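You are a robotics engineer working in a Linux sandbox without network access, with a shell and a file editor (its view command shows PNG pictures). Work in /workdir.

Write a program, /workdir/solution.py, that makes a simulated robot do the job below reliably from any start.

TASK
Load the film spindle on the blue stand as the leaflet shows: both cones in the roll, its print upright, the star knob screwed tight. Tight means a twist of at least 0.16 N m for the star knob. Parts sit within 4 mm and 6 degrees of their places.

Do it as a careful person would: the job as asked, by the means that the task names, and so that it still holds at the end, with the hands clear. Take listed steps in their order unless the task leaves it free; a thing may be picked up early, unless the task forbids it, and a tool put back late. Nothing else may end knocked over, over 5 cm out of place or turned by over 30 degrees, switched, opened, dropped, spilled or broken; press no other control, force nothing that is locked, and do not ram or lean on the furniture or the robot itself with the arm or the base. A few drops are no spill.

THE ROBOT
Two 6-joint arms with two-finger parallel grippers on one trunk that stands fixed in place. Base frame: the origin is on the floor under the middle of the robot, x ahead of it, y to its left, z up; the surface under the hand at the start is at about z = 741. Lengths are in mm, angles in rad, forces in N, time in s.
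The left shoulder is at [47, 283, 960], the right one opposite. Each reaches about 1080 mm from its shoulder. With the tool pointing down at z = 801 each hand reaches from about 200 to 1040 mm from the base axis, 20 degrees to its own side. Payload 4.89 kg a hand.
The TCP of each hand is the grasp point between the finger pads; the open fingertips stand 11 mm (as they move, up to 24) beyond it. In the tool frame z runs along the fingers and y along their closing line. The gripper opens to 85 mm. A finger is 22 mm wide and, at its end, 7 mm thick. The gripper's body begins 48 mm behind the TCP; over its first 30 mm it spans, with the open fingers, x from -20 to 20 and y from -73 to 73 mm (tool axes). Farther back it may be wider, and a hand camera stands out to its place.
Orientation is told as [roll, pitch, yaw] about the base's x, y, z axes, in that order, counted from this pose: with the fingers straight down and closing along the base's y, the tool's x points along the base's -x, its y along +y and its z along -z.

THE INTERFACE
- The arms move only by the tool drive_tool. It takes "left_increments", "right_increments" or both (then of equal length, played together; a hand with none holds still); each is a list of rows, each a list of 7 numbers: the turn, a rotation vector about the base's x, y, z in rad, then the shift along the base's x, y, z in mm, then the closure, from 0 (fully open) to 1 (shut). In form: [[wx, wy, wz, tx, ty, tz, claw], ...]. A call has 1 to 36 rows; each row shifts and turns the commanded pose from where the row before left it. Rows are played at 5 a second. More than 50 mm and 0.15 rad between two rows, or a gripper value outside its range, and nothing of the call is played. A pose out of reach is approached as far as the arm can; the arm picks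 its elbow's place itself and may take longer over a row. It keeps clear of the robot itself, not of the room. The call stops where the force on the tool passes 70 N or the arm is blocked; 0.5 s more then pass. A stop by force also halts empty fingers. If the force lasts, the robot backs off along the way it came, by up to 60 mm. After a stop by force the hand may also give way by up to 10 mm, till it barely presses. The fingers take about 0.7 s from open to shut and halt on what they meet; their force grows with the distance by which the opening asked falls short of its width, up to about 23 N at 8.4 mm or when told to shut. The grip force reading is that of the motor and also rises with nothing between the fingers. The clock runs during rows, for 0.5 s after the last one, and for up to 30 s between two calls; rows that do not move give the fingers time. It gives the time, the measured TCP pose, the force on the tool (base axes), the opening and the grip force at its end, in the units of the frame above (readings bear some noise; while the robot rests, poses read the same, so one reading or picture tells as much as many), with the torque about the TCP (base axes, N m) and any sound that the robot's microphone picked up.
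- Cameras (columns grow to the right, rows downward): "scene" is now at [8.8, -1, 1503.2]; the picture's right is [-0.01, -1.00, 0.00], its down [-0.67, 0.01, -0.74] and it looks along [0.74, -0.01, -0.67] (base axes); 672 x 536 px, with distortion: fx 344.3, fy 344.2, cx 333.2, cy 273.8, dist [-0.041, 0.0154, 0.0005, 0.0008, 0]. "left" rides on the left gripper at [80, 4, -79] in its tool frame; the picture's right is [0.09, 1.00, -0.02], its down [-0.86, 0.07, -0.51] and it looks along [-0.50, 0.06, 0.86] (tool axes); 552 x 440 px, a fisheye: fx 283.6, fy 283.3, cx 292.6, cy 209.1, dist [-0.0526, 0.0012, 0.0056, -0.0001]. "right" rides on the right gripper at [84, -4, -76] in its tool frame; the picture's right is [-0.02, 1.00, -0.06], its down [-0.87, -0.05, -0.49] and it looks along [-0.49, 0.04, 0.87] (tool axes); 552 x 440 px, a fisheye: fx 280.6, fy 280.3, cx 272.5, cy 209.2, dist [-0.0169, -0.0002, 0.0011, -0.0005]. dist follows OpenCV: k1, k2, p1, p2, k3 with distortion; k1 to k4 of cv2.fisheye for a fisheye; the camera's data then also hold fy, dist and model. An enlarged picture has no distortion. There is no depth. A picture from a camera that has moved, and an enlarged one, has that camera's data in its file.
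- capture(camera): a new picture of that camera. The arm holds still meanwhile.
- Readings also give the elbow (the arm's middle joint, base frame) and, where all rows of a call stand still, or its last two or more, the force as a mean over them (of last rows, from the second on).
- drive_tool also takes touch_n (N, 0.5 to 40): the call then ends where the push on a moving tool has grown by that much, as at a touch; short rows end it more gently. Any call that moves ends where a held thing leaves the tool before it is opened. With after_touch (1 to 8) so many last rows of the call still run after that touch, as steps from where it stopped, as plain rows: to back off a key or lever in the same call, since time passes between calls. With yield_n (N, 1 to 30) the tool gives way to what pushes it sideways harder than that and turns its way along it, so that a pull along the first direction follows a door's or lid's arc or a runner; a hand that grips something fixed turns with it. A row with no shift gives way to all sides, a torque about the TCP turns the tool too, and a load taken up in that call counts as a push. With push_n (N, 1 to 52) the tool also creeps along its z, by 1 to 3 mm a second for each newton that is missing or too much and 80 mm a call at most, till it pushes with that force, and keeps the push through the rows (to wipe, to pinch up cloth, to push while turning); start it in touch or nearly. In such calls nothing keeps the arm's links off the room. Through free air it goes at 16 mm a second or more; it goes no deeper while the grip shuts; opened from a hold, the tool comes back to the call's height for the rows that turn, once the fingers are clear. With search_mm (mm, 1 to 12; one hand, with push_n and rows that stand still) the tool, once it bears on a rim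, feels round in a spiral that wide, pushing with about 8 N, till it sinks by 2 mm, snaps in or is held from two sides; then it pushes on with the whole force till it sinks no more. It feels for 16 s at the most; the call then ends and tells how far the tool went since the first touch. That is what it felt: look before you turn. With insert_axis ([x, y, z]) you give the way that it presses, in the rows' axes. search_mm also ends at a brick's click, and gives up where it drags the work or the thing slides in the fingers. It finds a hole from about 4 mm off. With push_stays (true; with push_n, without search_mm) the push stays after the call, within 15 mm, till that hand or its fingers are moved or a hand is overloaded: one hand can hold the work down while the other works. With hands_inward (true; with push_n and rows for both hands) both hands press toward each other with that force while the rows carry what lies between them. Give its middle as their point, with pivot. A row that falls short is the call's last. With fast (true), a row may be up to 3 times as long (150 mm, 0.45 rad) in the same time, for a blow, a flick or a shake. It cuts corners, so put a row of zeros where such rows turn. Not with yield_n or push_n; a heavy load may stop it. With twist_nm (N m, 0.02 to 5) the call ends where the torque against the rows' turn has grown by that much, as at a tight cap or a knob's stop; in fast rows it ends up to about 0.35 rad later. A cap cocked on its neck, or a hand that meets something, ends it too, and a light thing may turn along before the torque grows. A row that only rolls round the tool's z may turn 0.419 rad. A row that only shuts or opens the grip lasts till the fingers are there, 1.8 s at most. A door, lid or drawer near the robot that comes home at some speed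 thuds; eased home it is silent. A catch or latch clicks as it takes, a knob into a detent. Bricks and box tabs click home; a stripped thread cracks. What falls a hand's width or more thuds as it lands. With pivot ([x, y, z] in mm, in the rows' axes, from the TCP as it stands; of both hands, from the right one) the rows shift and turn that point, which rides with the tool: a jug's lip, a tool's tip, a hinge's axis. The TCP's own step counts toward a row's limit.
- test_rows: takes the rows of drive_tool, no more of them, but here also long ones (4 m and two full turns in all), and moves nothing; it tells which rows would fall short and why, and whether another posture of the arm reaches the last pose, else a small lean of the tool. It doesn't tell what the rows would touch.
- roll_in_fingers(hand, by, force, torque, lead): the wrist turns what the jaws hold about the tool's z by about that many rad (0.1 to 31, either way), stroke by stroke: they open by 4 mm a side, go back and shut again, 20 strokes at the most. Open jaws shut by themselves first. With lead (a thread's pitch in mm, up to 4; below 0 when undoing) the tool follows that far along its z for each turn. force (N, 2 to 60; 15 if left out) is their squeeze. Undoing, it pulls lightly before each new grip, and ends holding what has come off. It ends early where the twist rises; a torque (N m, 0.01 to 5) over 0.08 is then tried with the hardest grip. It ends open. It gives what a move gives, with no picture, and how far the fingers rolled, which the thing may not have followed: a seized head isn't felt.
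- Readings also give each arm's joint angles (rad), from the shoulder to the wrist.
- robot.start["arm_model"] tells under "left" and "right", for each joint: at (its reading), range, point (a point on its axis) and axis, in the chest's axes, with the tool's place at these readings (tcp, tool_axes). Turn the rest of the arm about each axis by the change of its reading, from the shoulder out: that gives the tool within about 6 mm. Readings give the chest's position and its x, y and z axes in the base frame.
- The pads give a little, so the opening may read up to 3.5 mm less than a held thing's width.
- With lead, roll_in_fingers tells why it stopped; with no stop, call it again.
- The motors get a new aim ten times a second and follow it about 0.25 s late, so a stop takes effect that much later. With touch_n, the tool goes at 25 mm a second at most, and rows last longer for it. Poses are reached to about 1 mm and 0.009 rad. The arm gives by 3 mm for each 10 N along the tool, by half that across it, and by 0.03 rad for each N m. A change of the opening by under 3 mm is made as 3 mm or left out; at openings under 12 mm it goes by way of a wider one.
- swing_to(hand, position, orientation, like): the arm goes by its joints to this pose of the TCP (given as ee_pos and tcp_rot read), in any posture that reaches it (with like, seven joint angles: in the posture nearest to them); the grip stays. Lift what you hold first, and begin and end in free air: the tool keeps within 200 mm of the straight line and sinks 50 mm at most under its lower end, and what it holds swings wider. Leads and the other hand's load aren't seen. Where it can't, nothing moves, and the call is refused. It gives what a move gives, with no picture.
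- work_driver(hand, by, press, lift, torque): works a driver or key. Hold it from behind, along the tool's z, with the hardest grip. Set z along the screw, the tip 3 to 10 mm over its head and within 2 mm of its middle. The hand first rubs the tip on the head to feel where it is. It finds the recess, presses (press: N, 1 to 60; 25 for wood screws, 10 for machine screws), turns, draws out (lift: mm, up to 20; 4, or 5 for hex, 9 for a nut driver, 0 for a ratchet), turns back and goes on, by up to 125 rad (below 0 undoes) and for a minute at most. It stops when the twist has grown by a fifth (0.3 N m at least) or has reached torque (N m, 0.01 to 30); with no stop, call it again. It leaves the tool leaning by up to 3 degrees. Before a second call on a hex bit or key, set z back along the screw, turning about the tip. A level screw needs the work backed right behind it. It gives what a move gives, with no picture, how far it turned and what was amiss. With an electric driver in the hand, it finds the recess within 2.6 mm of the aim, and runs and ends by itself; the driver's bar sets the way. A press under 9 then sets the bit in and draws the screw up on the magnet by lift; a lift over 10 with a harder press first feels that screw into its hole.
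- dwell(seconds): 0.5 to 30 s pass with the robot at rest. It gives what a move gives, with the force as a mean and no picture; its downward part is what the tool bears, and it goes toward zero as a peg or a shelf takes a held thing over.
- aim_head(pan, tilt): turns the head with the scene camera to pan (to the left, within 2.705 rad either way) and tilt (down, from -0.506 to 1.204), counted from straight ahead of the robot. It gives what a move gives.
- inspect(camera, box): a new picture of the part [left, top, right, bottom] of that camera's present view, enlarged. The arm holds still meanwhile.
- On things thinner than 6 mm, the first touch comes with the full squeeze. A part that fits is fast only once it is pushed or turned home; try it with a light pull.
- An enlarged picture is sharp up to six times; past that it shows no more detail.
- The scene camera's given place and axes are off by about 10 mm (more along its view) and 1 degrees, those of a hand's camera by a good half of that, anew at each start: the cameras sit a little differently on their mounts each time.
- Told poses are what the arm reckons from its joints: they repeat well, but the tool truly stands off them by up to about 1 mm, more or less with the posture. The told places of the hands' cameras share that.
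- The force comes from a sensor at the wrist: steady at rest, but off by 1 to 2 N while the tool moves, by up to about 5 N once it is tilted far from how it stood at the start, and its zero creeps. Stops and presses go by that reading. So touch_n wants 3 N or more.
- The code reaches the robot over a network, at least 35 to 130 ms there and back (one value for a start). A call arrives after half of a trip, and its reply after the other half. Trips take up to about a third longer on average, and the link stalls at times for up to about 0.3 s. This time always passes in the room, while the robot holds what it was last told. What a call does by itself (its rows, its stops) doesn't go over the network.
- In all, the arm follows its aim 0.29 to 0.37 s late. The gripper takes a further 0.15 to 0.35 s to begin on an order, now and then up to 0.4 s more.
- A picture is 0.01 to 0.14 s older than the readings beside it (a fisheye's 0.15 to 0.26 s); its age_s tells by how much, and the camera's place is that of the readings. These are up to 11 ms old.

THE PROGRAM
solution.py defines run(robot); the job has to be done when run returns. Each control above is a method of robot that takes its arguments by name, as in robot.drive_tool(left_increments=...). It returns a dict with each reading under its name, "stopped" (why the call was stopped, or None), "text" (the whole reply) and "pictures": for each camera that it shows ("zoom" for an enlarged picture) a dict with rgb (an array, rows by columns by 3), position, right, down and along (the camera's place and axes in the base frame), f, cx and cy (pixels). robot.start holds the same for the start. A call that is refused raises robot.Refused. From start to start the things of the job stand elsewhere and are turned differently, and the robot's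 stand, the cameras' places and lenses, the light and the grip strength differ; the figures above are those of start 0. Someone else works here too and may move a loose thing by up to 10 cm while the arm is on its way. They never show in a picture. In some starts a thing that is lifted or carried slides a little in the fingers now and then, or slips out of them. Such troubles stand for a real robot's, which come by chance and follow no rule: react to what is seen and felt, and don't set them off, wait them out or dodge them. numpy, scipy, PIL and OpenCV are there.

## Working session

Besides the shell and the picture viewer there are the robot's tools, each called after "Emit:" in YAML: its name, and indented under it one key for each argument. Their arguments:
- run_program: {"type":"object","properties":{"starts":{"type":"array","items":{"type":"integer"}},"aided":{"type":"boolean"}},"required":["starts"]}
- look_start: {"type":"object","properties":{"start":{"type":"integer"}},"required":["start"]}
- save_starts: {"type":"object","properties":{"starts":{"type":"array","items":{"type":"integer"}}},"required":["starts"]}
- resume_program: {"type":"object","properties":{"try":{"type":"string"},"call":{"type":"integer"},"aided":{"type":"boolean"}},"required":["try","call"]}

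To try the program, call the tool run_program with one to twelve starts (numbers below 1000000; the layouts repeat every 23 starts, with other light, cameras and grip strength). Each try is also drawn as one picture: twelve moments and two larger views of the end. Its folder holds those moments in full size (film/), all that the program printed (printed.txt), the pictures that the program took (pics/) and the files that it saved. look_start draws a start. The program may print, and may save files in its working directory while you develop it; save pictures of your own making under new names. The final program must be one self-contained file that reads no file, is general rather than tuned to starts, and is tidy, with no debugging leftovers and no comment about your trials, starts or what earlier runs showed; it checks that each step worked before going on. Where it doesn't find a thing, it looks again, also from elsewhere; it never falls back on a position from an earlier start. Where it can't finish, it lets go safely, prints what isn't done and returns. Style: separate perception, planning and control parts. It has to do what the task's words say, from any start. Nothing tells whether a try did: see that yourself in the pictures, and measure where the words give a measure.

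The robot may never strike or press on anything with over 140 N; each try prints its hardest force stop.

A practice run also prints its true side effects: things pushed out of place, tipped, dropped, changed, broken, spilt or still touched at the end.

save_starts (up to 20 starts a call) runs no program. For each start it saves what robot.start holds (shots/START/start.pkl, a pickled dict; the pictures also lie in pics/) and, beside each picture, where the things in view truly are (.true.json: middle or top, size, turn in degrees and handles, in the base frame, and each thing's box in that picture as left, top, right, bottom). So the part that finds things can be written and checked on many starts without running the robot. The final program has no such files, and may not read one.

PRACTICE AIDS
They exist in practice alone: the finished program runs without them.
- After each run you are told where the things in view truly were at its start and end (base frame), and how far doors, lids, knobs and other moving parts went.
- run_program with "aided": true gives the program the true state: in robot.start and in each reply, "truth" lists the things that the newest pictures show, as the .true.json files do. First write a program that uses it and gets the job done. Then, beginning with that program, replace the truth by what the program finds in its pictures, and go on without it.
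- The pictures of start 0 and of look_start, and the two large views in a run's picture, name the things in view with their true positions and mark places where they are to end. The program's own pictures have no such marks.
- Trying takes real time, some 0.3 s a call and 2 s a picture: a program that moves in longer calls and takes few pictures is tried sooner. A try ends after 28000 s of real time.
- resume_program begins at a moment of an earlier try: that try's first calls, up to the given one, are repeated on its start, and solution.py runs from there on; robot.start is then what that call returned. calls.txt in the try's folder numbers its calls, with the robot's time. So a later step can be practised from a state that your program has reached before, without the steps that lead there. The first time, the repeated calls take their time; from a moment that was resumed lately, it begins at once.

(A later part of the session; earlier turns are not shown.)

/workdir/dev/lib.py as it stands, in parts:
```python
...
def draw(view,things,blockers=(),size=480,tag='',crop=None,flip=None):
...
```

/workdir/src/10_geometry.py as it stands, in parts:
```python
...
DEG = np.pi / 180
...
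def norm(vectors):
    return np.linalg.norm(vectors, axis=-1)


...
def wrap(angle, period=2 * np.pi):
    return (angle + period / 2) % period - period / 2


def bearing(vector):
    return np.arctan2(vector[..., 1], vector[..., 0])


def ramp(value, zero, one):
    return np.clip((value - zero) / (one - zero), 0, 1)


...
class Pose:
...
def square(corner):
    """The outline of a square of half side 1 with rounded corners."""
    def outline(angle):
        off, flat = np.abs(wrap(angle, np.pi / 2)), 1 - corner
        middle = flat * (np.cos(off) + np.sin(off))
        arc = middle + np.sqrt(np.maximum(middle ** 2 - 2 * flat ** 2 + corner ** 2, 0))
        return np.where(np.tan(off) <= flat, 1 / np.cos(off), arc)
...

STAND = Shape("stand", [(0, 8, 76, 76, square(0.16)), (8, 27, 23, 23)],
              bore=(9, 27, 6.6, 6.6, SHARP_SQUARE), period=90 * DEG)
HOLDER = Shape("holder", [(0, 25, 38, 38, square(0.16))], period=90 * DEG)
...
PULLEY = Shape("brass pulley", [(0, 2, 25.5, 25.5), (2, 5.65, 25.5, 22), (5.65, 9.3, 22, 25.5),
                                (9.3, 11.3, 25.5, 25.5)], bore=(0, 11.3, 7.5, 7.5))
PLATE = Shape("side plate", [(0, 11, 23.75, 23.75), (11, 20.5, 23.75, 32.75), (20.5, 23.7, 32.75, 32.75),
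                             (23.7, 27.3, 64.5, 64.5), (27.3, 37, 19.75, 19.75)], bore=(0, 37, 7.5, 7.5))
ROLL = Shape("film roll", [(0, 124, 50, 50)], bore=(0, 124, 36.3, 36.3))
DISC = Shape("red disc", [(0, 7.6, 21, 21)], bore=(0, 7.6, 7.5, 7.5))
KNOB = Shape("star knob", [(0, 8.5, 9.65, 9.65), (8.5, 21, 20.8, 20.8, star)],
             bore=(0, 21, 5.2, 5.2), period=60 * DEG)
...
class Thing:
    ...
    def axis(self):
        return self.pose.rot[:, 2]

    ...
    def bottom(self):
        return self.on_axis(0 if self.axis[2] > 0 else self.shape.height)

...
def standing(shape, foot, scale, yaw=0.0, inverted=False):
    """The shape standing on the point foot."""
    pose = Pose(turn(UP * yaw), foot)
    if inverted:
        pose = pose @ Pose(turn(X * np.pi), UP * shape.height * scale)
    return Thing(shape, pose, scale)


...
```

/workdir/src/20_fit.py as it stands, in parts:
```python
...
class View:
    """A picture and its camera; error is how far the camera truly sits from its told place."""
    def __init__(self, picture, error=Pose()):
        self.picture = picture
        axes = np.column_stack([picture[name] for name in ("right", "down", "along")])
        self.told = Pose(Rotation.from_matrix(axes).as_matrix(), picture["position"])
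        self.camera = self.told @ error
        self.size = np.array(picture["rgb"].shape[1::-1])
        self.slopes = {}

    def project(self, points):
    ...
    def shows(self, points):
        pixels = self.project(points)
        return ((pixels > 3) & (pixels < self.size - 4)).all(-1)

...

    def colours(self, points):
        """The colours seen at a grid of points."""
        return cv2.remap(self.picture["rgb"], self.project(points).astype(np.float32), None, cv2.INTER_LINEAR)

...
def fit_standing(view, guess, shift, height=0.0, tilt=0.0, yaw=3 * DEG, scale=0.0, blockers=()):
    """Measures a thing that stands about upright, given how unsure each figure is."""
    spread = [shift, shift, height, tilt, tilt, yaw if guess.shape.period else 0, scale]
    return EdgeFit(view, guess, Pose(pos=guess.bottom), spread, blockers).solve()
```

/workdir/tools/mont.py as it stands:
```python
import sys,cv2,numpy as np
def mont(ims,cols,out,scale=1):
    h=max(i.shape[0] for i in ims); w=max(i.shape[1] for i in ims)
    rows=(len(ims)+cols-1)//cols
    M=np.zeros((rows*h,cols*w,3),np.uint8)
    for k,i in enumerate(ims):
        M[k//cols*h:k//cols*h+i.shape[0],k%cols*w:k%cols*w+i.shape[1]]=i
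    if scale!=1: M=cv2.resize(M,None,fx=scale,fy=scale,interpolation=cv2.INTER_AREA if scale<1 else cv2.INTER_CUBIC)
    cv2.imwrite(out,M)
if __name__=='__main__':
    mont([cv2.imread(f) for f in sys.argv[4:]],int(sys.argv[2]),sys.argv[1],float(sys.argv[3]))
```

View /workdir/my/m1.png

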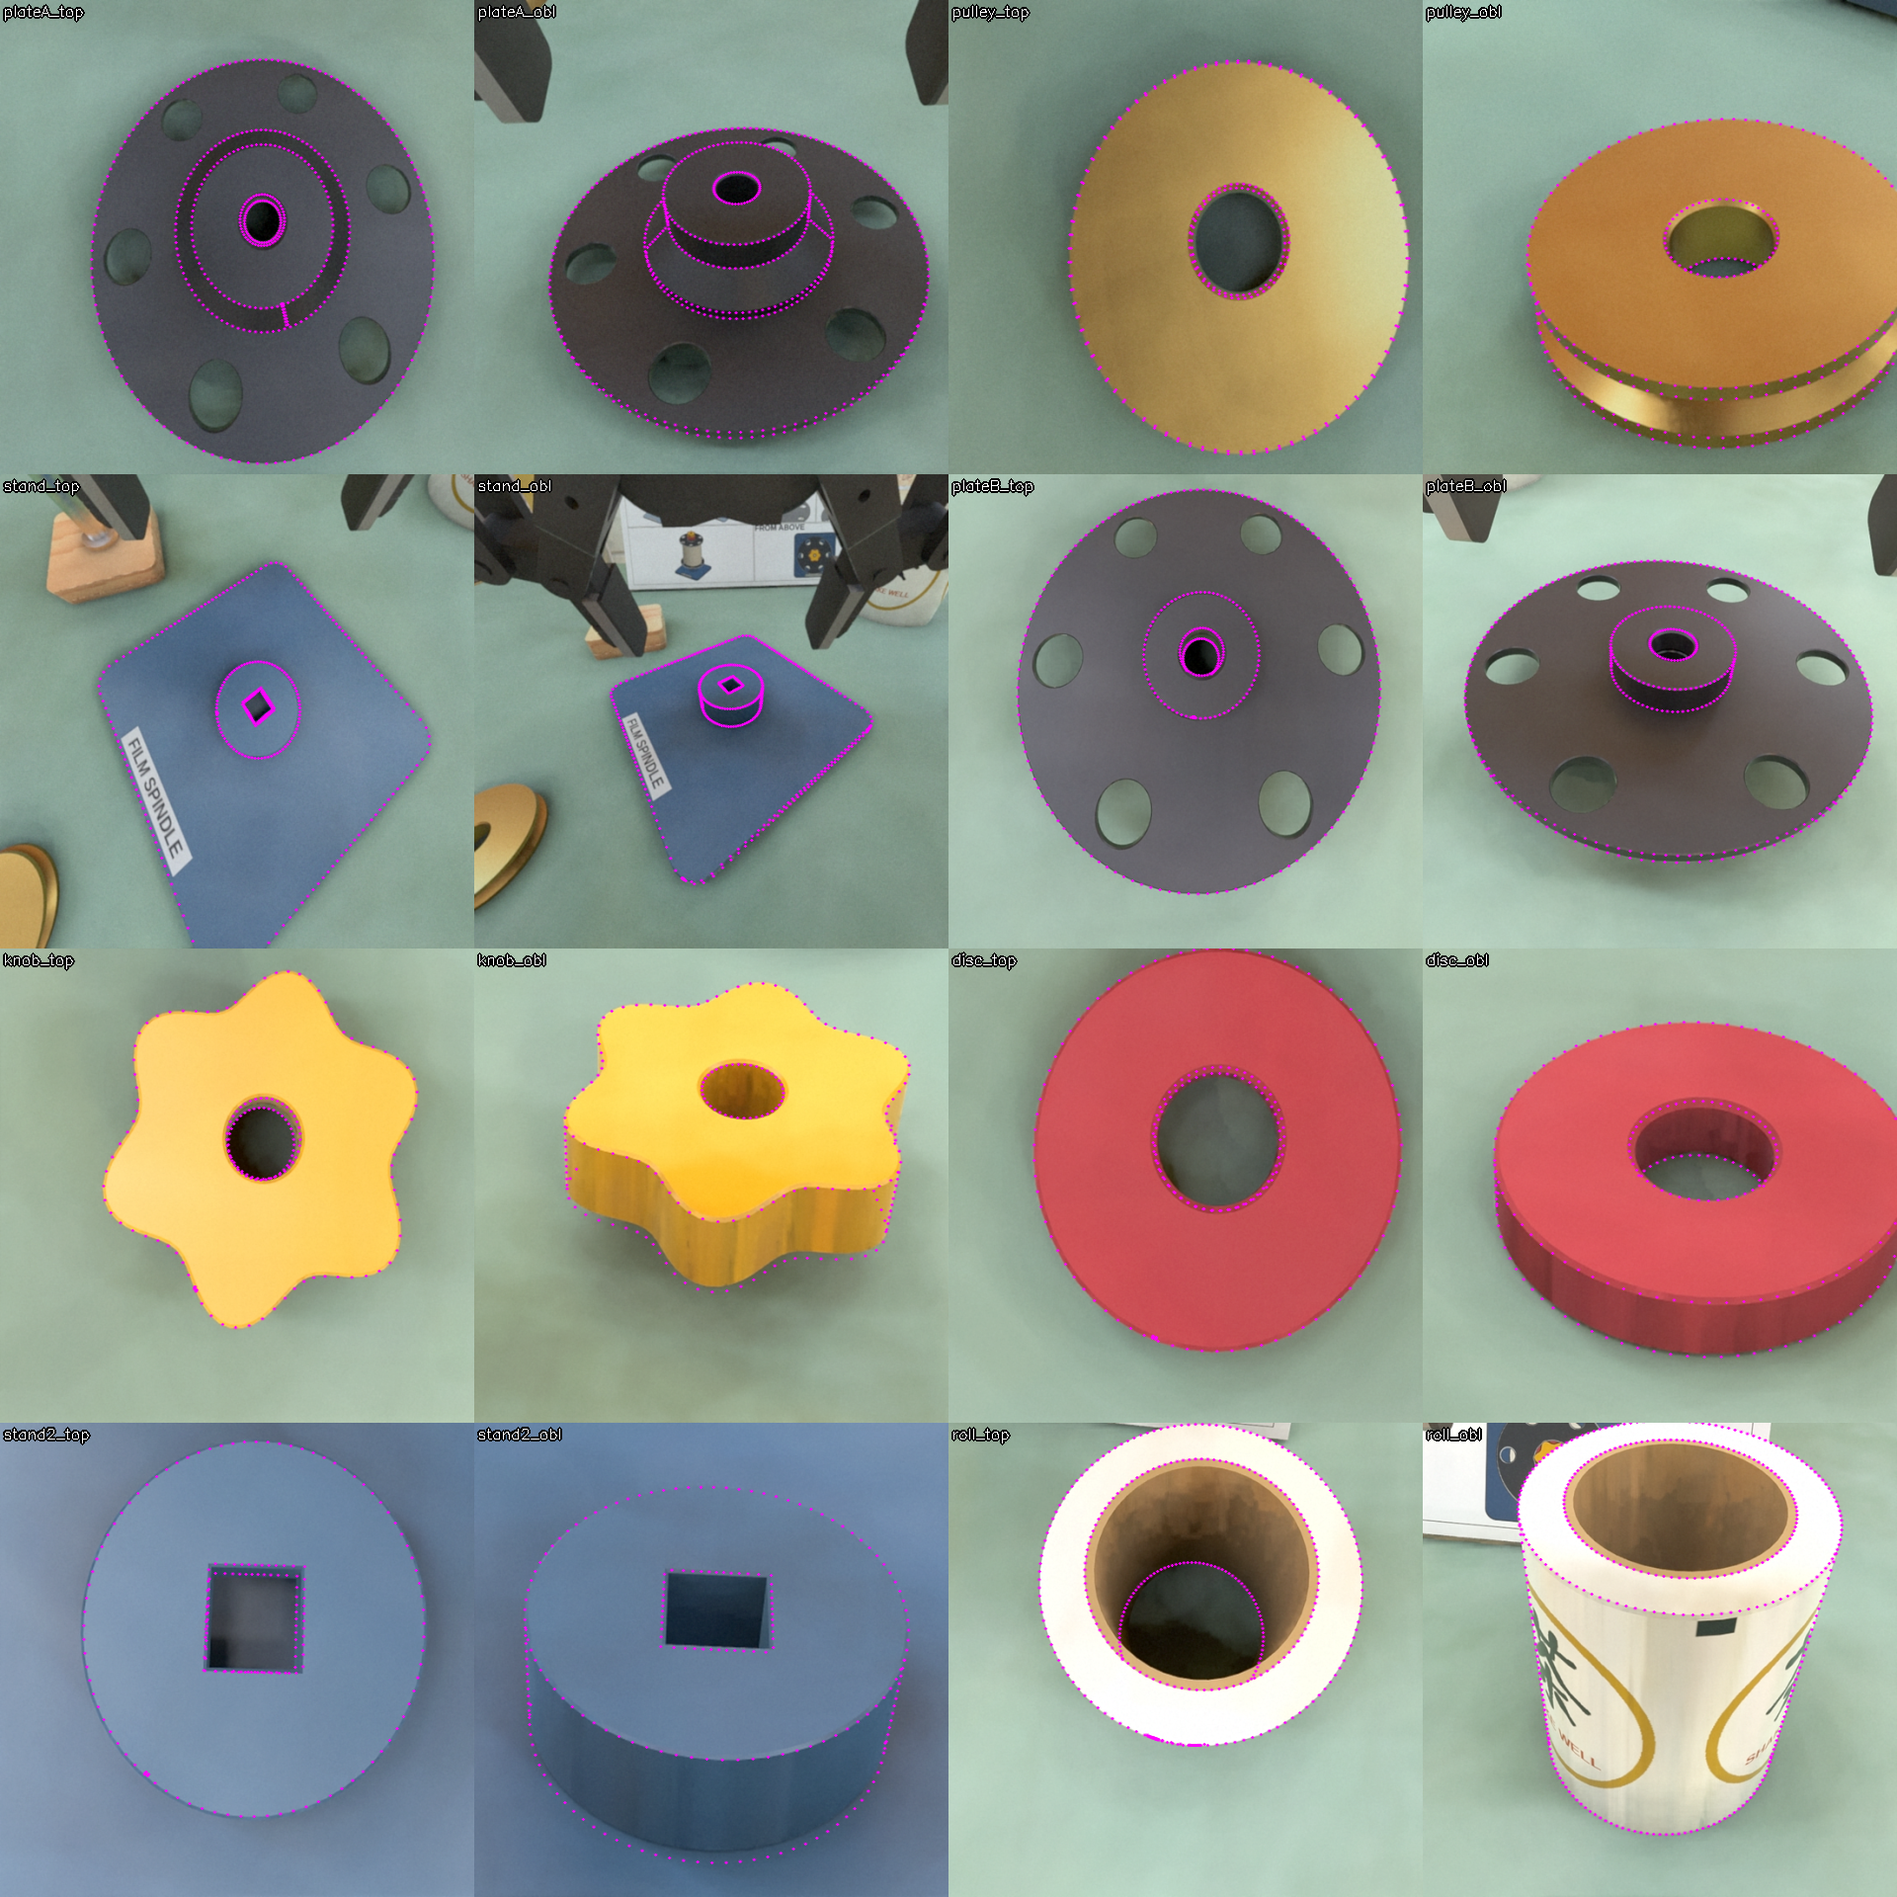

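```bash
cd /workdir && cat > src/22_find.py <<'X'


def colour_maps(view):
    """For each colour of the job, how well each pixel matches it (0 to 1)."""
    if view.maps is None:
        smooth = cv2.GaussianBlur(view.picture["rgb"], (0, 0), 1.0).astype(np.float32) / 255
        hue, saturation, value = cv2.split(cv2.cvtColor(smooth, cv2.COLOR_RGB2HSV))

        def tint(middle, width, least):
            near = ramp(np.abs(wrap(hue - middle, 360)), width + 10, width)
            return near * ramp(saturation, 0.7 * least, least)

        table = tint(128, 48, 0.11)
        value = value / (np.median(value[table > 0.5]) if np.any(table > 0.5) else 0.5)
        table *= ramp(value, 0.25, 0.4)
        view.maps = {
            "table": table, "blue": tint(218, 26, 0.33) * ramp(value, 0.3, 0.5),
            "red": tint(358, 20, 0.55), "yellow": tint(42, 18, 0.55), "wood": tint(30, 18, 0.25),
            "black": (1 - table) * ramp(value, 0.85, 0.7) * ramp(saturation, 0.5, 0.35),
            "white": (1 - table) * ramp(value, 0.85, 1.05) * ramp(saturation, 0.32, 0.22)}
    return view.maps


class Ground:
    """A level grid over a region, on which pictures are seen as from straight above."""
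    CELL = 2.0

    def __init__(self, corners):
        low, high = np.min(corners, 0), np.max(corners, 0)
        self.xy = np.stack(np.meshgrid(*(np.arange(low[k], high[k], self.CELL) for k in (0, 1))), -1)
        self.region = self.within(corners)

    def within(self, corners):
        cells = np.rint((np.asarray(corners)[:, :2] - self.xy[0, 0]) / self.CELL).astype(np.int32)
        return cv2.fillConvexPoly(np.zeros(self.xy.shape[:2], np.uint8), cv2.convexHull(cells), 1) > 0

    def points(self, z):
        return np.dstack([self.xy, np.full(self.xy.shape[:2], z)])

    def colour(self, views, name, z):
        return np.max([view.sample(colour_maps(view)[name], self.points(z)) for view in views], 0)

    def ring_mean(self, values, inner, outer):
        steps = np.arange(-(outer // self.CELL), outer // self.CELL + 1) * self.CELL
        radius = np.hypot(*np.meshgrid(steps, steps))
        ring = ((radius >= inner) & (radius <= outer)).astype(np.float32)
        return cv2.filter2D(values, -1, ring / ring.sum(), borderType=cv2.BORDER_CONSTANT)

    def largest_patch(self, mask):
        """The places on the border of the largest patch in mask, or None."""
        mask = cv2.morphologyEx((mask & self.region).astype(np.uint8), cv2.MORPH_OPEN, np.ones((3, 3)))
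        borders = cv2.findContours(mask, cv2.RETR_EXTERNAL, cv2.CHAIN_APPROX_NONE)[0]
        if not borders:
            return None
        columns, rows = max(borders, key=cv2.contourArea)[:, 0].T
        return self.xy[rows, columns]


def find_table(view, z):
    """The corners of the work top ahead of the robot."""
    ground = Ground(list(product((300, 1400), (-900, 900))))
    border = ground.largest_patch(ground.colour([view], "table", z) > 0.5)
    return None if border is None else cv2.convexHull(border.astype(np.float32))[:, 0]


def find_leaflet(views, table, z):
    """The two ends of the edge on which the leaflet stands, or None."""
    ground = Ground(table)
    paper = cv2.morphologyEx(ground.colour(views, "white", z), cv2.MORPH_CLOSE, np.ones((5, 5)))
    border = ground.largest_patch(paper > 0.4)
    if border is None or np.ptp(border[:, 1]) < 200:
        return None
    across = np.unique(border[:, 1])
    front = np.array([border[border[:, 1] == y, 0].min() for y in across])
    on_line = max((np.abs(front - front[k] - slope * (across - across[k])) < 5
                   for k in range(0, len(across), 5) for slope in np.arange(-0.6, 0.6, 0.02)), key=np.sum)
    ends = np.percentile(across[on_line], (1, 99))
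    return np.column_stack([np.polyval(np.polyfit(across[on_line], front[on_line], 1), ends), ends])


# How a resting thing shows from above: its colour fills one ring, at that height, and not the other.
Look = namedtuple("Look", "shape inverted colour height filled empty")
LOOKS = [
    Look(STAND, False, "blue", 9, (0, 80), (105, 120)),
    Look(HOLDER, False, "wood", 15, (0, 42), (60, 72)),
    Look(ROLL, False, "white", 124, (38, 48), (0, 32)),
    Look(PLATE, False, "black", 26, (0, 64), (67, 78)),
    Look(PLATE, True, "black", 12, (0, 64), (67, 78)),
    Look(PULLEY, False, "yellow", 6, (8, 26), (31, 40)),
    Look(DISC, False, "red", 4, (8, 21), (25, 33)),
    Look(KNOB, False, "yellow", 15, (6, 21), (29, 37)),
    Look(KNOB, True, "yellow", 6, (6, 21), (29, 37)),
]


def yaw_from_patch(shape, offsets, weights):
    """The turn of a square or a star, from where its colour reaches out."""
    if not shape.period:
        return 0.0
    order, angles = round(2 * np.pi / shape.period), np.arange(360) * DEG
    own = np.sum(max(shape.layers, key=lambda layer: layer.r0).outline(angles) * np.exp(1j * order * angles))
    near = np.abs(norm(offsets) / shape.radius - 1.1) < 0.35
    return np.angle(np.sum(weights[near] * np.exp(1j * order * bearing(offsets[near]))) / own) / order


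def find_things(views, ground, z, scale, looks=LOOKS, blockers=(), unsure=2.0):
    """The things that rest at height z (unsure by so much) within the ground's region, clearest first."""
    found = []
    for look in looks:
        colour = ground.colour(views, look.colour, z + look.height * scale)
        match = (ground.ring_mean(colour, *np.multiply(look.filled, scale))
                 - ground.ring_mean(colour, *np.multiply(look.empty, scale))) * ground.region
        for _ in range(4):
            if match.max() < 0.45:
                break
            foot = np.append(ground.xy[np.unravel_index(match.argmax(), match.shape)], z)
            offsets = ground.xy - foot[:2]
            guess = standing(look.shape, foot, scale, yaw_from_patch(look.shape, offsets, colour), look.inverted)
            view = min(views, key=lambda each: norm(each.project(guess.middle) - each.size / 2))
            thing = fit_standing(view, guess, 3, tilt=0.5 * DEG, yaw=5 * DEG, scale=0.012 * unsure, blockers=blockers)
            found.append((thing.support + 0.3 * match.max(), thing))
            match[norm(offsets) < 1.5 * look.shape.radius] = 0
    things = []
    for _, thing in sorted(found, key=lambda each: -each[0]):
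        apart = (norm(thing.bottom - other.bottom) > 0.6 * (thing.shape.radius + other.shape.radius) for other in things)
        if thing.support > 0.4 and all(apart):
            things.append(thing)
    return things
X
python3 - <<'X'
import re
p='/workdir/src/20_fit.py'; s=open(p).read()
s=s.replace('''    def colours(self, points):
        """The colours seen at a grid of points."""
        return cv2.remap(self.picture["rgb"], self.project''','''    def sample(self, image, points):
        """What an image of this view holds at a grid of points."""
        return cv2.remap(image, self.project''').replace("self.slopes = {}\n","self.slopes, self.maps = {}, None\n")
open(p,'w').write(s)
p='/workdir/src/10_geometry.py'; s=open(p).read()
s=s.replace("(8.5, 21, 20.8, 20.8, star)","(9.3, 21, 19.9, 19.9, star)").replace("(0, 8.5, 9.65","(0, 9.3, 9.65").replace("(0, 8, 76, 76, square(0.16)), (8, 27","(0, 9, 76, 76, square(0.16)), (9, 27")
open(p,'w').write(s)
X
cat > dev/t2.py <<'X'
from lib import *
import lib
ims=[]
allf=[]
of=lib.fit_standing
def ff(*a,**k):
    r=of(*a,**k); allf.append(r); return r
lib.fit_standing=ff
for f in sorted(glob.glob('runs/01[45]_*/log.pkl')):
    L=pickle.load(open(f,'rb')); t0=time.time(); allf.clear()
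    V=[View(l['pic']) for l in L]
    tb=find_table(V[0],741); lf=find_leaflet(V[1:],tb,741)
    T=find_things(V[1:],Ground(tb),741,1.0)
    print(f[9:-8],tb.min(0),tb.max(0),None if lf is None else lf.round().ravel(),round(time.time()-t0,1))
    def nm(t): return t.shape.name.split()[-1][:3]+('^' if t.axis[2]<0 else '')
    print('   ',' | '.join(f"{nm(t)} {t.support:.2f} s{t.scale:.2f} "+','.join(f'{nm(o)}{o.support:.2f}' for o in allf if o is not t and norm(o.bottom-t.bottom)<30) for t in sorted(T,key=nm)))
    ims.append(np.hstack([draw(v,T,size=480,tag=f[9:-8])[:330] for v in V[1:]]))
mont(ims[:8],2,'my/m1.png')
X
python3 dev/t2.py
```

```text
start0 [ 576. -676.] [1254.  506.] [1038. -310. 1007.   98.] 2.1
    dis 0.95 s1.01  | hol 0.87 s1.03  | kno 0.96 s1.00 pul0.35,kno^0.48 | pla 0.77 s1.03 pla^0.39 | pla^ 0.71 s1.03 pla0.61 | pul 0.77 s1.03 hol0.16,kno0.24,kno^0.11 | rol 0.90 s1.02 hol0.28 | sta 0.81 s1.03 
start1 [ 574. -580.] [1398.  628.] [1069.  -50. 1036.  354.] 2.0
    dis 0.89 s0.97  | hol 0.91 s0.99 kno0.09,kno^0.10 | kno 0.86 s0.97 pul0.22,kno^0.45 | pla 0.79 s0.98 pla^0.41 | pla^ 0.69 s0.98 pla0.55 | pul 0.72 s0.99 kno0.16,kno^0.19 | rol 0.77 s0.98  | sta 0.76 s0.99 
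start14 [ 560. -808.] [1354.  450.] [1080. -418. 1100.   -4.] 2.2
    dis 0.94 s0.99  | hol 0.81 s1.01  | kno 0.88 s0.99 pul0.35,kno^0.49 | pla 0.77 s1.01 pla^0.43 | pla^ 0.67 s1.00 pla0.55 | pul 0.81 s1.00 hol0.15,kno0.23,kno^0.23 | rol 0.84 s1.00  | sta 0.80 s1.00 
start18 [ 568. -544.] [1398.  676.] [1105.  -65. 1079.  277.] 1.9
    dis 0.94 s0.99  | hol 0.87 s1.00  | kno 0.92 s0.98 pul0.26,kno^0.47 | pla 0.76 s1.01 pla^0.42 | pla^ 0.72 s1.00 pla0.57 | pul 0.76 s1.00 kno0.33,kno^0.16 | rol 0.91 s1.00  | sta 0.81 s1.00 
start19 [ 568. -536.] [1398.  686.] [1083. -103. 1062.  255.] 1.9
    dis 0.93 s1.00  | hol 0.86 s1.01  | hol 0.44 s0.98  | kno 0.84 s0.99 pul0.19,kno^0.51 | pla 0.77 s1.01 pla^0.41 | pla^ 0.75 s1.00 pla0.60 | pul 0.75 s1.00 kno0.28,kno^0.12 | rol 0.87 s1.00  | sta 0.87 s1.00 
start2 [ 506. -504.] [1398.  740.] None 1.8
    dis 0.89 s1.02  | hol 0.86 s1.04  | hol 0.40 s1.00  | kno 0.92 s1.01 pul0.36,kno^0.45 | pla 0.80 s1.05 pla^0.40 | pla^ 0.73 s1.05 pla0.56 | pul 0.78 s1.04 kno0.08,kno^0.17 | sta 0.81 s1.05 
start3 [ 508. -646.] [1250.  584.] [1006. -181.  980.  103.] 1.9
    dis 0.89 s1.02  | hol 0.85 s1.05  | kno 0.92 s1.02 pul0.36,kno^0.44 | pla 0.80 s1.05 pla^0.39 | pla^ 0.68 s1.05 pla0.52 | pul 0.65 s1.03 hol0.15,kno0.14,kno^0.17 | rol 0.70 s1.05  | sta 0.79 s1.05 
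start4 [ 696. -900.] [ 780. -880.] None 0.1
    
start5 [ 508. -486.] [1398.  798.] [1238.   99. 1256.  557.] 2.0
    dis 0.93 s1.01  | hol 0.88 s1.03  | kno 0.91 s1.01 pul0.40,kno^0.51 | pla 0.76 s1.04 pla^0.40 | pla^ 0.63 s1.02 pla0.56 | rol 0.66 s1.03  | sta 0.75 s1.03 
start8 [ 556. -468.] [1398.  798.] [1113. -105. 1044.  349.] 1.9
    dis 0.88 s1.00  | hol 0.85 s1.02 pul0.29 | kno 0.91 s1.00 pul0.30,kno^0.44 | pla 0.77 s1.03 pla^0.41 | pla^ 0.73 s1.02 pla0.59 | pul 0.76 s1.02 hol0.16,kno0.26,kno^0.16 | rol 0.80 s1.01  | sta 0.77 s1.02 
start10 [ 508. -452.] [1398.  792.] [1093.  -73. 1039.  325.] 2.0
    dis 0.93 s0.97  | hol 0.90 s0.98 pul0.28,kno0.12 | kno 0.83 s0.97 pul0.36,kno^0.41 | pla 0.75 s0.98 pla^0.41 | pla^ 0.70 s0.97 pla0.56 | pul 0.73 s0.98 hol0.05,kno0.26,kno^0.23 | rol 0.65 s0.97  | sta 0.77 s0.97 
start11 [ 518. -528.] [1398.  726.] [1015.    8. 1017.  420.] 2.3
    dis 0.92 s1.00  | hol 0.91 s1.02 pul0.20 | kno 0.95 s0.99 pul0.38,kno^0.50 | pla 0.82 s1.02 pla^0.43 | pla^ 0.74 s1.03 pla0.61 | pul 0.77 s1.02 kno0.26,kno^0.17 | rol 0.91 s1.01  | sta 0.77 s1.02 
start12 [ 546. -598.] [1244.  594.] [1017. -183. 1028.  181.] 2.0
    dis 0.94 s0.99  | hol 0.86 s0.99 kno^0.18,kno^0.17 | kno 0.96 s0.98 pul0.20,kno^0.49 | pla 0.78 s1.00 pla^0.40 | pla^ 0.75 s0.99 pla0.57 | pul 0.78 s1.00 kno0.34,kno^0.17 | rol 0.83 s0.99 hol0.14 | sta 0.81 s0.99 
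start13 [592.  10.] [698. 188.] None 0.1
    
start15 [ 516. -574.] [1302.  598.] [ 997. -188. 1004.  198.] 2.1
    dis 0.59 s0.98  | hol 0.80 s0.95  | kno 0.62 s0.97 pul0.27,kno^0.36 | pla 0.70 s0.94 pla^0.37 | pla^ 0.69 s0.94 pla0.36 | pul 0.69 s0.97 kno0.44,kno^0.28 | rol 0.74 s0.94 hol0.38 | sta 0.77 s0.94 
start17 [ 486. -630.] [1304.  618.] [1050. -207. 1018.  121.] 2.1
    dis 0.93 s1.00  | hol 0.91 s1.01 pul0.38 | kno 0.83 s0.99 pul0.28,kno^0.51 | pla 0.81 s1.02 pla^0.44 | pla^ 0.68 s1.01 pla0.56 | pul 0.80 s1.01 kno0.26,kno^0.14 | rol 0.87 s1.01 hol0.23 | sta 0.75 s1.01 
start7 [ 562. -646.] [1308.  564.] [1031. -389. 1092.   67.] 2.0
    dis 0.89 s0.99  | hol 0.88 s1.01 pul0.29 | kno 0.90 s0.99 pul0.34,kno^0.46 | pla 0.78 s1.01 pla^0.42 | pla^ 0.73 s1.01 pla0.58 | pul 0.75 s1.00 hol0.15,kno0.16,kno^0.19 | rol 0.83 s1.00  | sta 0.79 s1.01 
start9 [ 576. -640.] [1364.  606.] [1122. -356. 1074.  168.] 2.2
    dis 0.87 s0.99  | hol 0.84 s1.01  | kno 0.90 s0.99 pul0.39,kno^0.49 | pla 0.81 s1.01 pla^0.41 | pla^ 0.74 s1.01 pla0.58 | pul 0.81 s1.01 kno0.24,kno^0.19 | rol 0.91 s1.00  | sta 0.80 s1.01 
```

```bash
cd /workdir && cat > dev/t3.py <<'X'
from lib import *
ims=[]
for n in ('014_start2','014_start4','014_start5','015_start13','015_start15','014_start19'):
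    L=pickle.load(open(f'runs/{n}/log.pkl','rb'))
    ims.append(np.hstack([cv2.resize(l['pic']['rgb'][...,::-1],(320,256),interpolation=cv2.INTER_AREA) for l in L]))
mont(ims,2,'my/m1.png')
# table colour per camera over all saved starts
for f in sorted(glob.glob('shots/*/start.pkl'),key=lambda f:int(f.split('/')[1])):
    s=pickle.load(open(f,'rb')); out=[]
    for c in ('scene','left','right'):
        v=View(s['pictures'][c]); g=Ground(list(product((600,950),(-350,350)))).points(741)
        m=np.median(v.sample(v.picture['rgb'],g)[v.shows(g)],0); h=cv2.cvtColor((m/255).astype(np.float32)[None,None],cv2.COLOR_RGB2HSV)[0,0]
        out.append(f'{h[0]:.0f}/{h[1]:.2f}/{h[2]:.2f}')
    print(f.split('/')[1],*out,end=' | ')
X
python3 dev/t3.py
```

```text
0 82/0.16/0.53 115/0.09/0.55 104/0.13/0.55 | 1 115/0.23/0.65 109/0.21/0.65 109/0.20/0.65 | 2 113/0.20/0.48 109/0.18/0.47 120/0.18/0.35 | 3 92/0.14/0.49 118/0.19/0.53 107/0.19/0.49 | 4 53/0.20/0.65 96/0.25/0.56 63/0.14/0.53 | 5 125/0.23/0.56 156/0.14/0.57 102/0.20/0.44 | 6 128/0.17/0.70 122/0.20/0.64 124/0.12/0.56 | 7 82/0.20/0.58 103/0.20/0.47 97/0.23/0.45 | 8 93/0.19/0.55 79/0.19/0.56 84/0.25/0.58 | 9 95/0.27/0.59 111/0.27/0.61 89/0.21/0.51 | 10 98/0.18/0.65 90/0.20/0.63 107/0.24/0.63 | 11 105/0.27/0.47 120/0.15/0.45 131/0.19/0.44 | 12 81/0.24/0.48 93/0.20/0.60 82/0.28/0.74 | 13 69/0.22/0.60 87/0.15/0.57 112/0.26/0.44 | 14 106/0.19/0.55 129/0.15/0.51 81/0.26/0.52 | 15 102/0.24/0.63 105/0.23/0.57 118/0.17/0.65 | 16 92/0.24/0.80 86/0.24/0.86 115/0.25/0.76 | 17 99/0.25/0.65 116/0.19/0.58 120/0.19/0.53 | 18 149/0.19/0.47 149/0.17/0.48 115/0.16/0.55 | 19 146/0.22/0.58 127/0.11/0.55 127/0.14/0.47 | 29 88/0.22/0.61 79/0.22/0.60 78/0.26/0.69 | 30 148/0.15/0.51 135/0.22/0.63 127/0.18/0.58 | 32 134/0.20/0.58 126/0.07/0.58 114/0.15/0.53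 | 33 115/0.19/0.47 122/0.20/0.50 138/0.23/0.45 | 34 89/0.21/0.62 108/0.18/0.62 103/0.20/0.71 | 35 105/0.23/0.72 82/0.17/0.77 105/0.23/0.76 | 36 138/0.09/0.44 145/0.17/0.40 161/0.19/0.38 | 38 91/0.23/0.60 98/0.21/0.58 103/0.16/0.53 | 40 120/0.13/0.61 125/0.16/0.59 125/0.19/0.54 | 52 130/0.16/0.59 115/0.20/0.44 137/0.13/0.56 | 53 107/0.23/0.64 118/0.17/0.79 114/0.17/0.65 | 55 120/0.17/0.67 120/0.11/0.47 151/0.20/0.42 | 56 133/0.17/0.64 161/0.18/0.64 150/0.22/0.58 | 57 99/0.26/0.52 96/0.26/0.41 94/0.34/0.41 | 58 88/0.18/0.73 125/0.15/0.59 107/0.14/0.66 | 59 154/0.19/0.49 142/0.22/0.54 124/0.13/0.47 | 61 107/0.24/0.75 113/0.16/0.67 103/0.19/0.71 | 63 111/0.23/0.48 106/0.14/0.49 85/0.20/0.51 | 75 114/0.24/0.69 122/0.20/0.73 112/0.27/0.78 | 98 120/0.15/0.62 110/0.12/0.58 132/0.14/0.69 | 
```

View /workdir/my/m1.png

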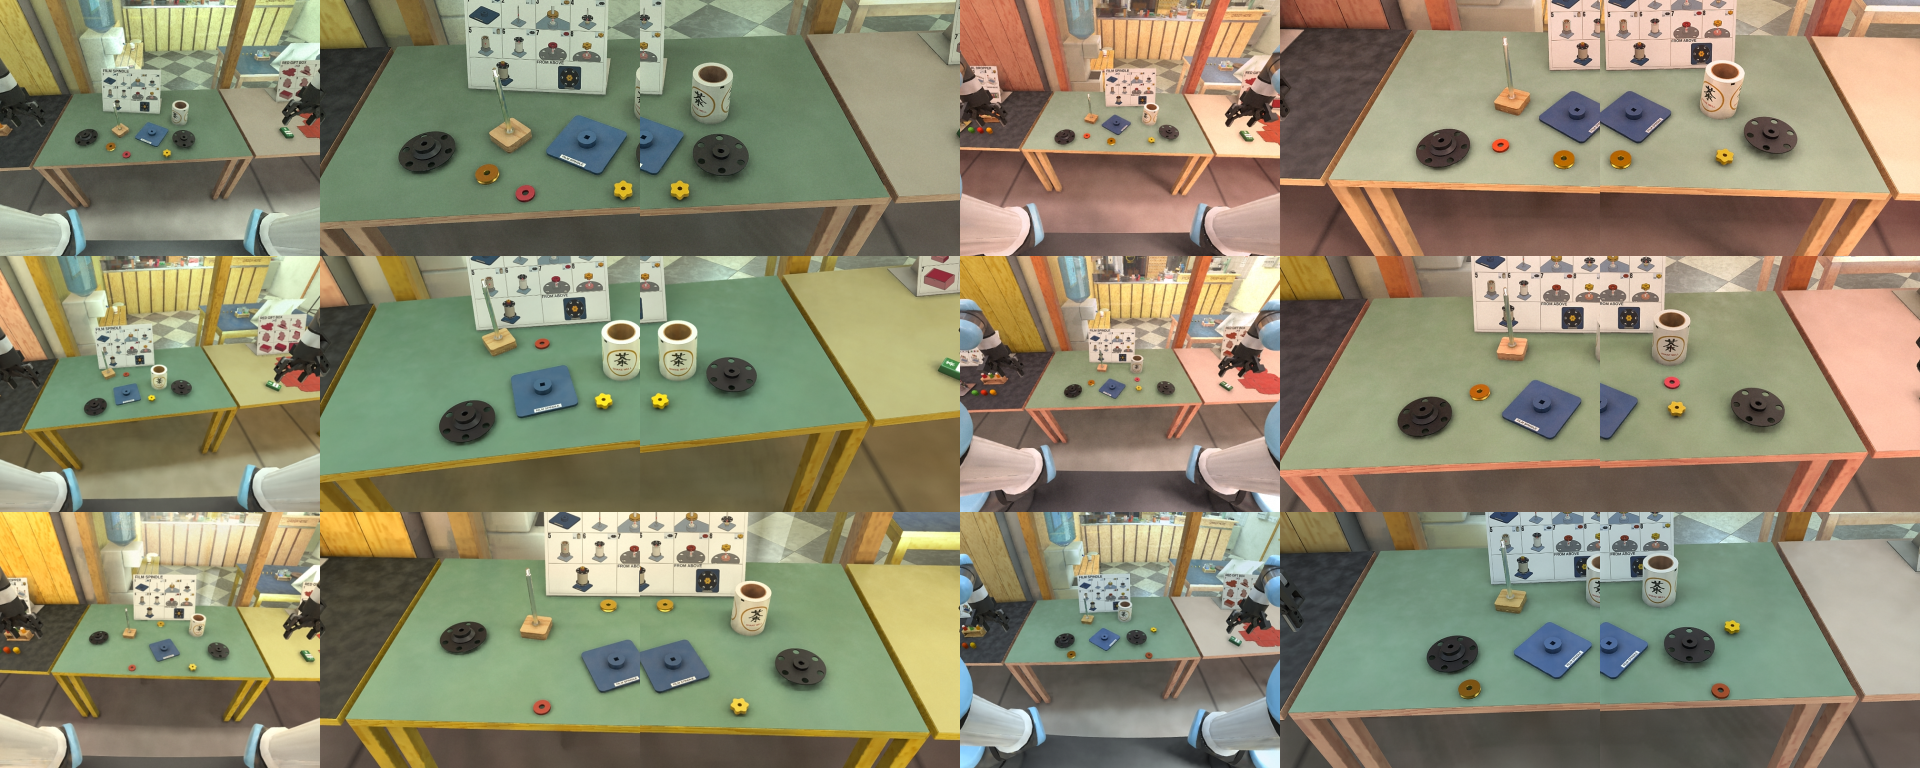

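```bash
cd /workdir && python3 - <<'X'
p='/workdir/src/22_find.py'; s=open(p).read()
a=s.index('def colour_maps'); b=s.index('class Ground')
s=s[:a]+'''def colour_maps(view, table_points):
    """For each colour of the job, how well each pixel matches it (0 to 1).

    The picture is first balanced on the green of the work top, seen at table_points.
    """
    smooth = cv2.GaussianBlur(view.picture["rgb"], (0, 0), 1.0).astype(np.float32) + 1
    columns, rows = view.project(table_points[view.shows(table_points)]).astype(int).T
    seen = smooth[rows, columns] if len(rows) else smooth.reshape(-1, 3)
    greenness = seen[:, 1] / seen[:, ::2].max(1)
    top = np.median(seen[greenness >= np.percentile(greenness, 50)], 0)
    hue, saturation, value = cv2.split(cv2.cvtColor(smooth / top * np.float32([0.83, 1, 0.85]), cv2.COLOR_RGB2HSV))

    def tint(middle, width, least):
        return ramp(np.abs(wrap(hue - middle, 360)), width + 10, width) * ramp(saturation, 0.7 * least, least)

    table = tint(127, 40, 0.12) * ramp(value, 0.25, 0.4)
    return {"table": table, "blue": tint(218, 26, 0.33) * ramp(value, 0.3, 0.5),
            "red": tint(358, 22, 0.5), "yellow": tint(40, 20, 0.55), "wood": tint(30, 20, 0.22),
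            "black": (1 - table) * ramp(value, 0.85, 0.7) * ramp(saturation, 0.55, 0.4),
            "white": (1 - table) * ramp(value, 0.85, 1.05) * ramp(saturation, 0.36, 0.26)}


'''+s[b:]
s=s.replace('''        return np.max([view.sample(colour_maps(view)[name], self.points(z)) for view in views], 0)''','''        points = self.points(z)
        for view in views:
            view.maps = view.maps or colour_maps(view, points[self.region][::7])
        return np.max([view.sample(view.maps[name], points) for view in views], 0)''')
s=s.replace("product((300, 1400), (-900, 900))","product((300, 1300), (-900, 900))")
open(p,'w').write(s)
X
sed -i "s/    print('   ',.*/    print('   ',' '.join(f'{nm(t)}{t.support:.2f}' for t in sorted(T,key=nm)))/" dev/t2.py; python3 dev/t2.py
```

```text
start0 [ 570. -682.] [1298.  516.] [1038. -310. 1009.   98.] 2.1
    dis0.95 hol0.87 kno0.97 pla0.77 pla^0.71 pul0.77 rol0.90 sta0.81
start1 [ 574. -578.] [1298.  626.] [1068.  -52. 1036.  356.] 1.8
    dis0.89 hol0.91 kno0.84 pla0.78 pla^0.69 pul0.72 rol0.75 sta0.73
start14 [ 556. -812.] [1298.  452.] [1081. -416. 1099.   -4.] 2.1
    dis0.94 hol0.81 kno0.87 pla0.77 pla^0.67 pul0.81 rol0.84 sta0.80
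start18 [ 570. -542.] [1298.  670.] [1105.  -65. 1079.  279.] 2.1
    dis0.94 hol0.86 kno0.93 pla0.76 pla^0.71 pul0.76 rol0.91 sta0.82
start19 [ 568. -534.] [1298.  682.] [1078.  -39. 1059.  257.] 2.0
    dis0.94 hol0.88 kno0.85 pla0.77 pla^0.74 pul0.74 rol0.89 sta0.87
start2 [ 506. -502.] [1298.  738.] [943.  24. 974. 432.] 2.1
    dis0.89 hol0.87 kno0.92 pla0.80 pla^0.72 pul0.78 rol0.90 sta0.81
start3 [ 506. -650.] [1276.  594.] [1006. -181.  980.  103.] 1.9
    dis0.89 hol0.86 kno0.94 pla0.81 pla^0.68 pul0.65 rol0.70 sta0.79
start4 [ 588. -618.] [1298.  584.] [1085. -267. 1071.   71.] 2.1
    dis0.92 hol0.93 kno0.87 pla0.79 pla^0.71 pul0.75 sta0.82
start5 [ 510. -484.] [1298.  792.] [1093.   44. 1046.  428.] 2.1
    dis0.93 hol0.89 kno0.91 pla0.76 pla^0.65 rol0.66 sta0.75
start8 [ 556. -470.] [1298.  806.] [1113. -105. 1044.  347.] 2.0
    dis0.88 hol0.84 kno0.91 pla0.77 pla^0.73 pul0.76 rol0.80 sta0.77
start10 [ 504. -454.] [1298.  798.] [1093.  -73. 1039.  323.] 2.0
    dis0.93 hol0.87 kno0.83 pla0.75 pla^0.70 pul0.73 rol0.65 sta0.78
start11 [ 518. -528.] [1298.  726.] [1015.    6. 1017.  420.] 2.0
    dis0.92 hol0.91 kno0.95 pla0.82 pla^0.74 pul0.77 rol0.92 sta0.77
start12 [ 540. -612.] [1266.  600.] [1015. -255. 1028.  179.] 1.9
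    dis0.94 hol0.85 kno0.96 pla0.78 pla^0.75 pul0.78 rol0.82 sta0.84
start13 [ 532. -544.] [1290.  686.] [1032.  -68. 1036.  304.] 1.9
    dis0.90 hol0.84 kno0.91 pla0.78 pla^0.69 pul0.82 rol0.76 sta0.78
start15 [ 516. -574.] [1210.  598.] [ 997. -187. 1004.  200.] 1.9
    dis0.59 hol0.80 kno0.62 pla0.69 pla^0.69 pul0.67 rol0.74 sta0.77
start17 [ 484. -632.] [1298.  620.] [1050. -207. 1018.  121.] 2.1
    dis0.93 hol0.91 kno0.83 pla0.82 pla^0.69 pul0.80 rol0.87 sta0.75
start7 [ 554. -686.] [1298.  568.] [1044. -334. 1106.  198.] 2.0
    dis0.89 hol0.87 kno0.92 pla0.78 pla^0.73 pul0.75 rol0.83 sta0.80
start9 [ 576. -642.] [1298.  610.] [1122. -356. 1074.  168.] 1.8
    dis0.87 hol0.83 kno0.89 pla0.81 pla^0.74 pul0.81 rol0.91 sta0.80
```

```bash
cd /workdir && cat > dev/t4.py <<'X'
from lib import *
import lib, collections
st=collections.defaultdict(list)
for f in sorted(glob.glob('runs/01[45]_*/log.pkl')):
    L=pickle.load(open(f,'rb')); V=[View(l['pic']) for l in L]
    g=Ground(find_table(V[0],741)); T=find_things(V[1:],g,741,1.0)
    for look in LOOKS:
        c=g.colour(V[1:],look.colour,741+look.height); m=(g.ring_mean(c,*look.filled)-g.ring_mean(c,*look.empty))*g.region
        ts=[t for t in T if t.shape is look.shape and (t.axis[2]<0)==look.inverted]
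        if not ts and look.shape is ROLL:
            xy=g.xy[np.unravel_index(m.argmax(),m.shape)]; t=fit_standing(V[2],standing(ROLL,(*xy,741),1),3,scale=.03); print(f,m.max(),xy,t.support,t.bottom,t.scale); ts=[t]
        for t in ts:
            r=norm(g.xy-t.bottom[:2]); v=V[1] if t.bottom[1]>0 else V[2]
            pts=g.points(741)[g.region][::7]; sm=cv2.GaussianBlur(v.picture['rgb'],(0,0),1).astype(np.float32)+1
            cc,rr=v.project(pts[v.shows(pts)]).astype(int).T; seen=sm[rr,cc]; gr=seen[:,1]/seen[:,::2].max(1); top=np.median(seen[gr>=np.median(gr)],0)
            px=np.median(v.sample(sm,g.points(741+look.height))[(r>look.filled[0])&(r<look.filled[1])],0)
            h=cv2.cvtColor((px/top*np.float32([.83,1,.85]))[None,None],cv2.COLOR_RGB2HSV)[0,0]; h[0]=wrap(h[0]-90,360)+90
            st[look.shape.name].append([*h,m[r<8].max()])
for k,v in st.items(): print(k,np.min(v,0),np.median(v,0),np.max(v,0))
X
python3 dev/t4.py
```

```text
runs/014_start4/log.pkl 0.78395873 [1080. -264.] 0.2309292552140133 [1079.63 -264.68  741.  ] 1.0024670867046819
stand [213.44   0.38   0.72   0.87] [218.42   0.44   0.94   0.93] [226.62   0.54   1.18   0.95]
holder [22.09  0.37  1.1   0.9 ] [33.09  0.45  1.34  0.95] [40.02  0.53  1.59  1.  ]
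film roll [-35.86   0.02   1.23   0.78] [75.17  0.06  1.54  1.  ] [208.51   0.16   1.97   1.  ]
side plate [-86.11   0.02   0.3    0.76] [10.24  0.07  0.42  0.91] [256.8    0.16   0.59   0.96]
brass pulley [29.39  0.61  0.81  0.94] [34.47  0.83  1.02  0.98] [41.95  0.98  1.26  1.  ]
red disc [-9.39  0.59  1.02  0.91] [6.05 0.7  1.26 0.98] [16.44  0.81  1.6   1.  ]
star knob [38.03  0.61  1.13  0.93] [46.51  0.8   1.5   0.98] [56.64  0.93  1.95  1.  ]
```

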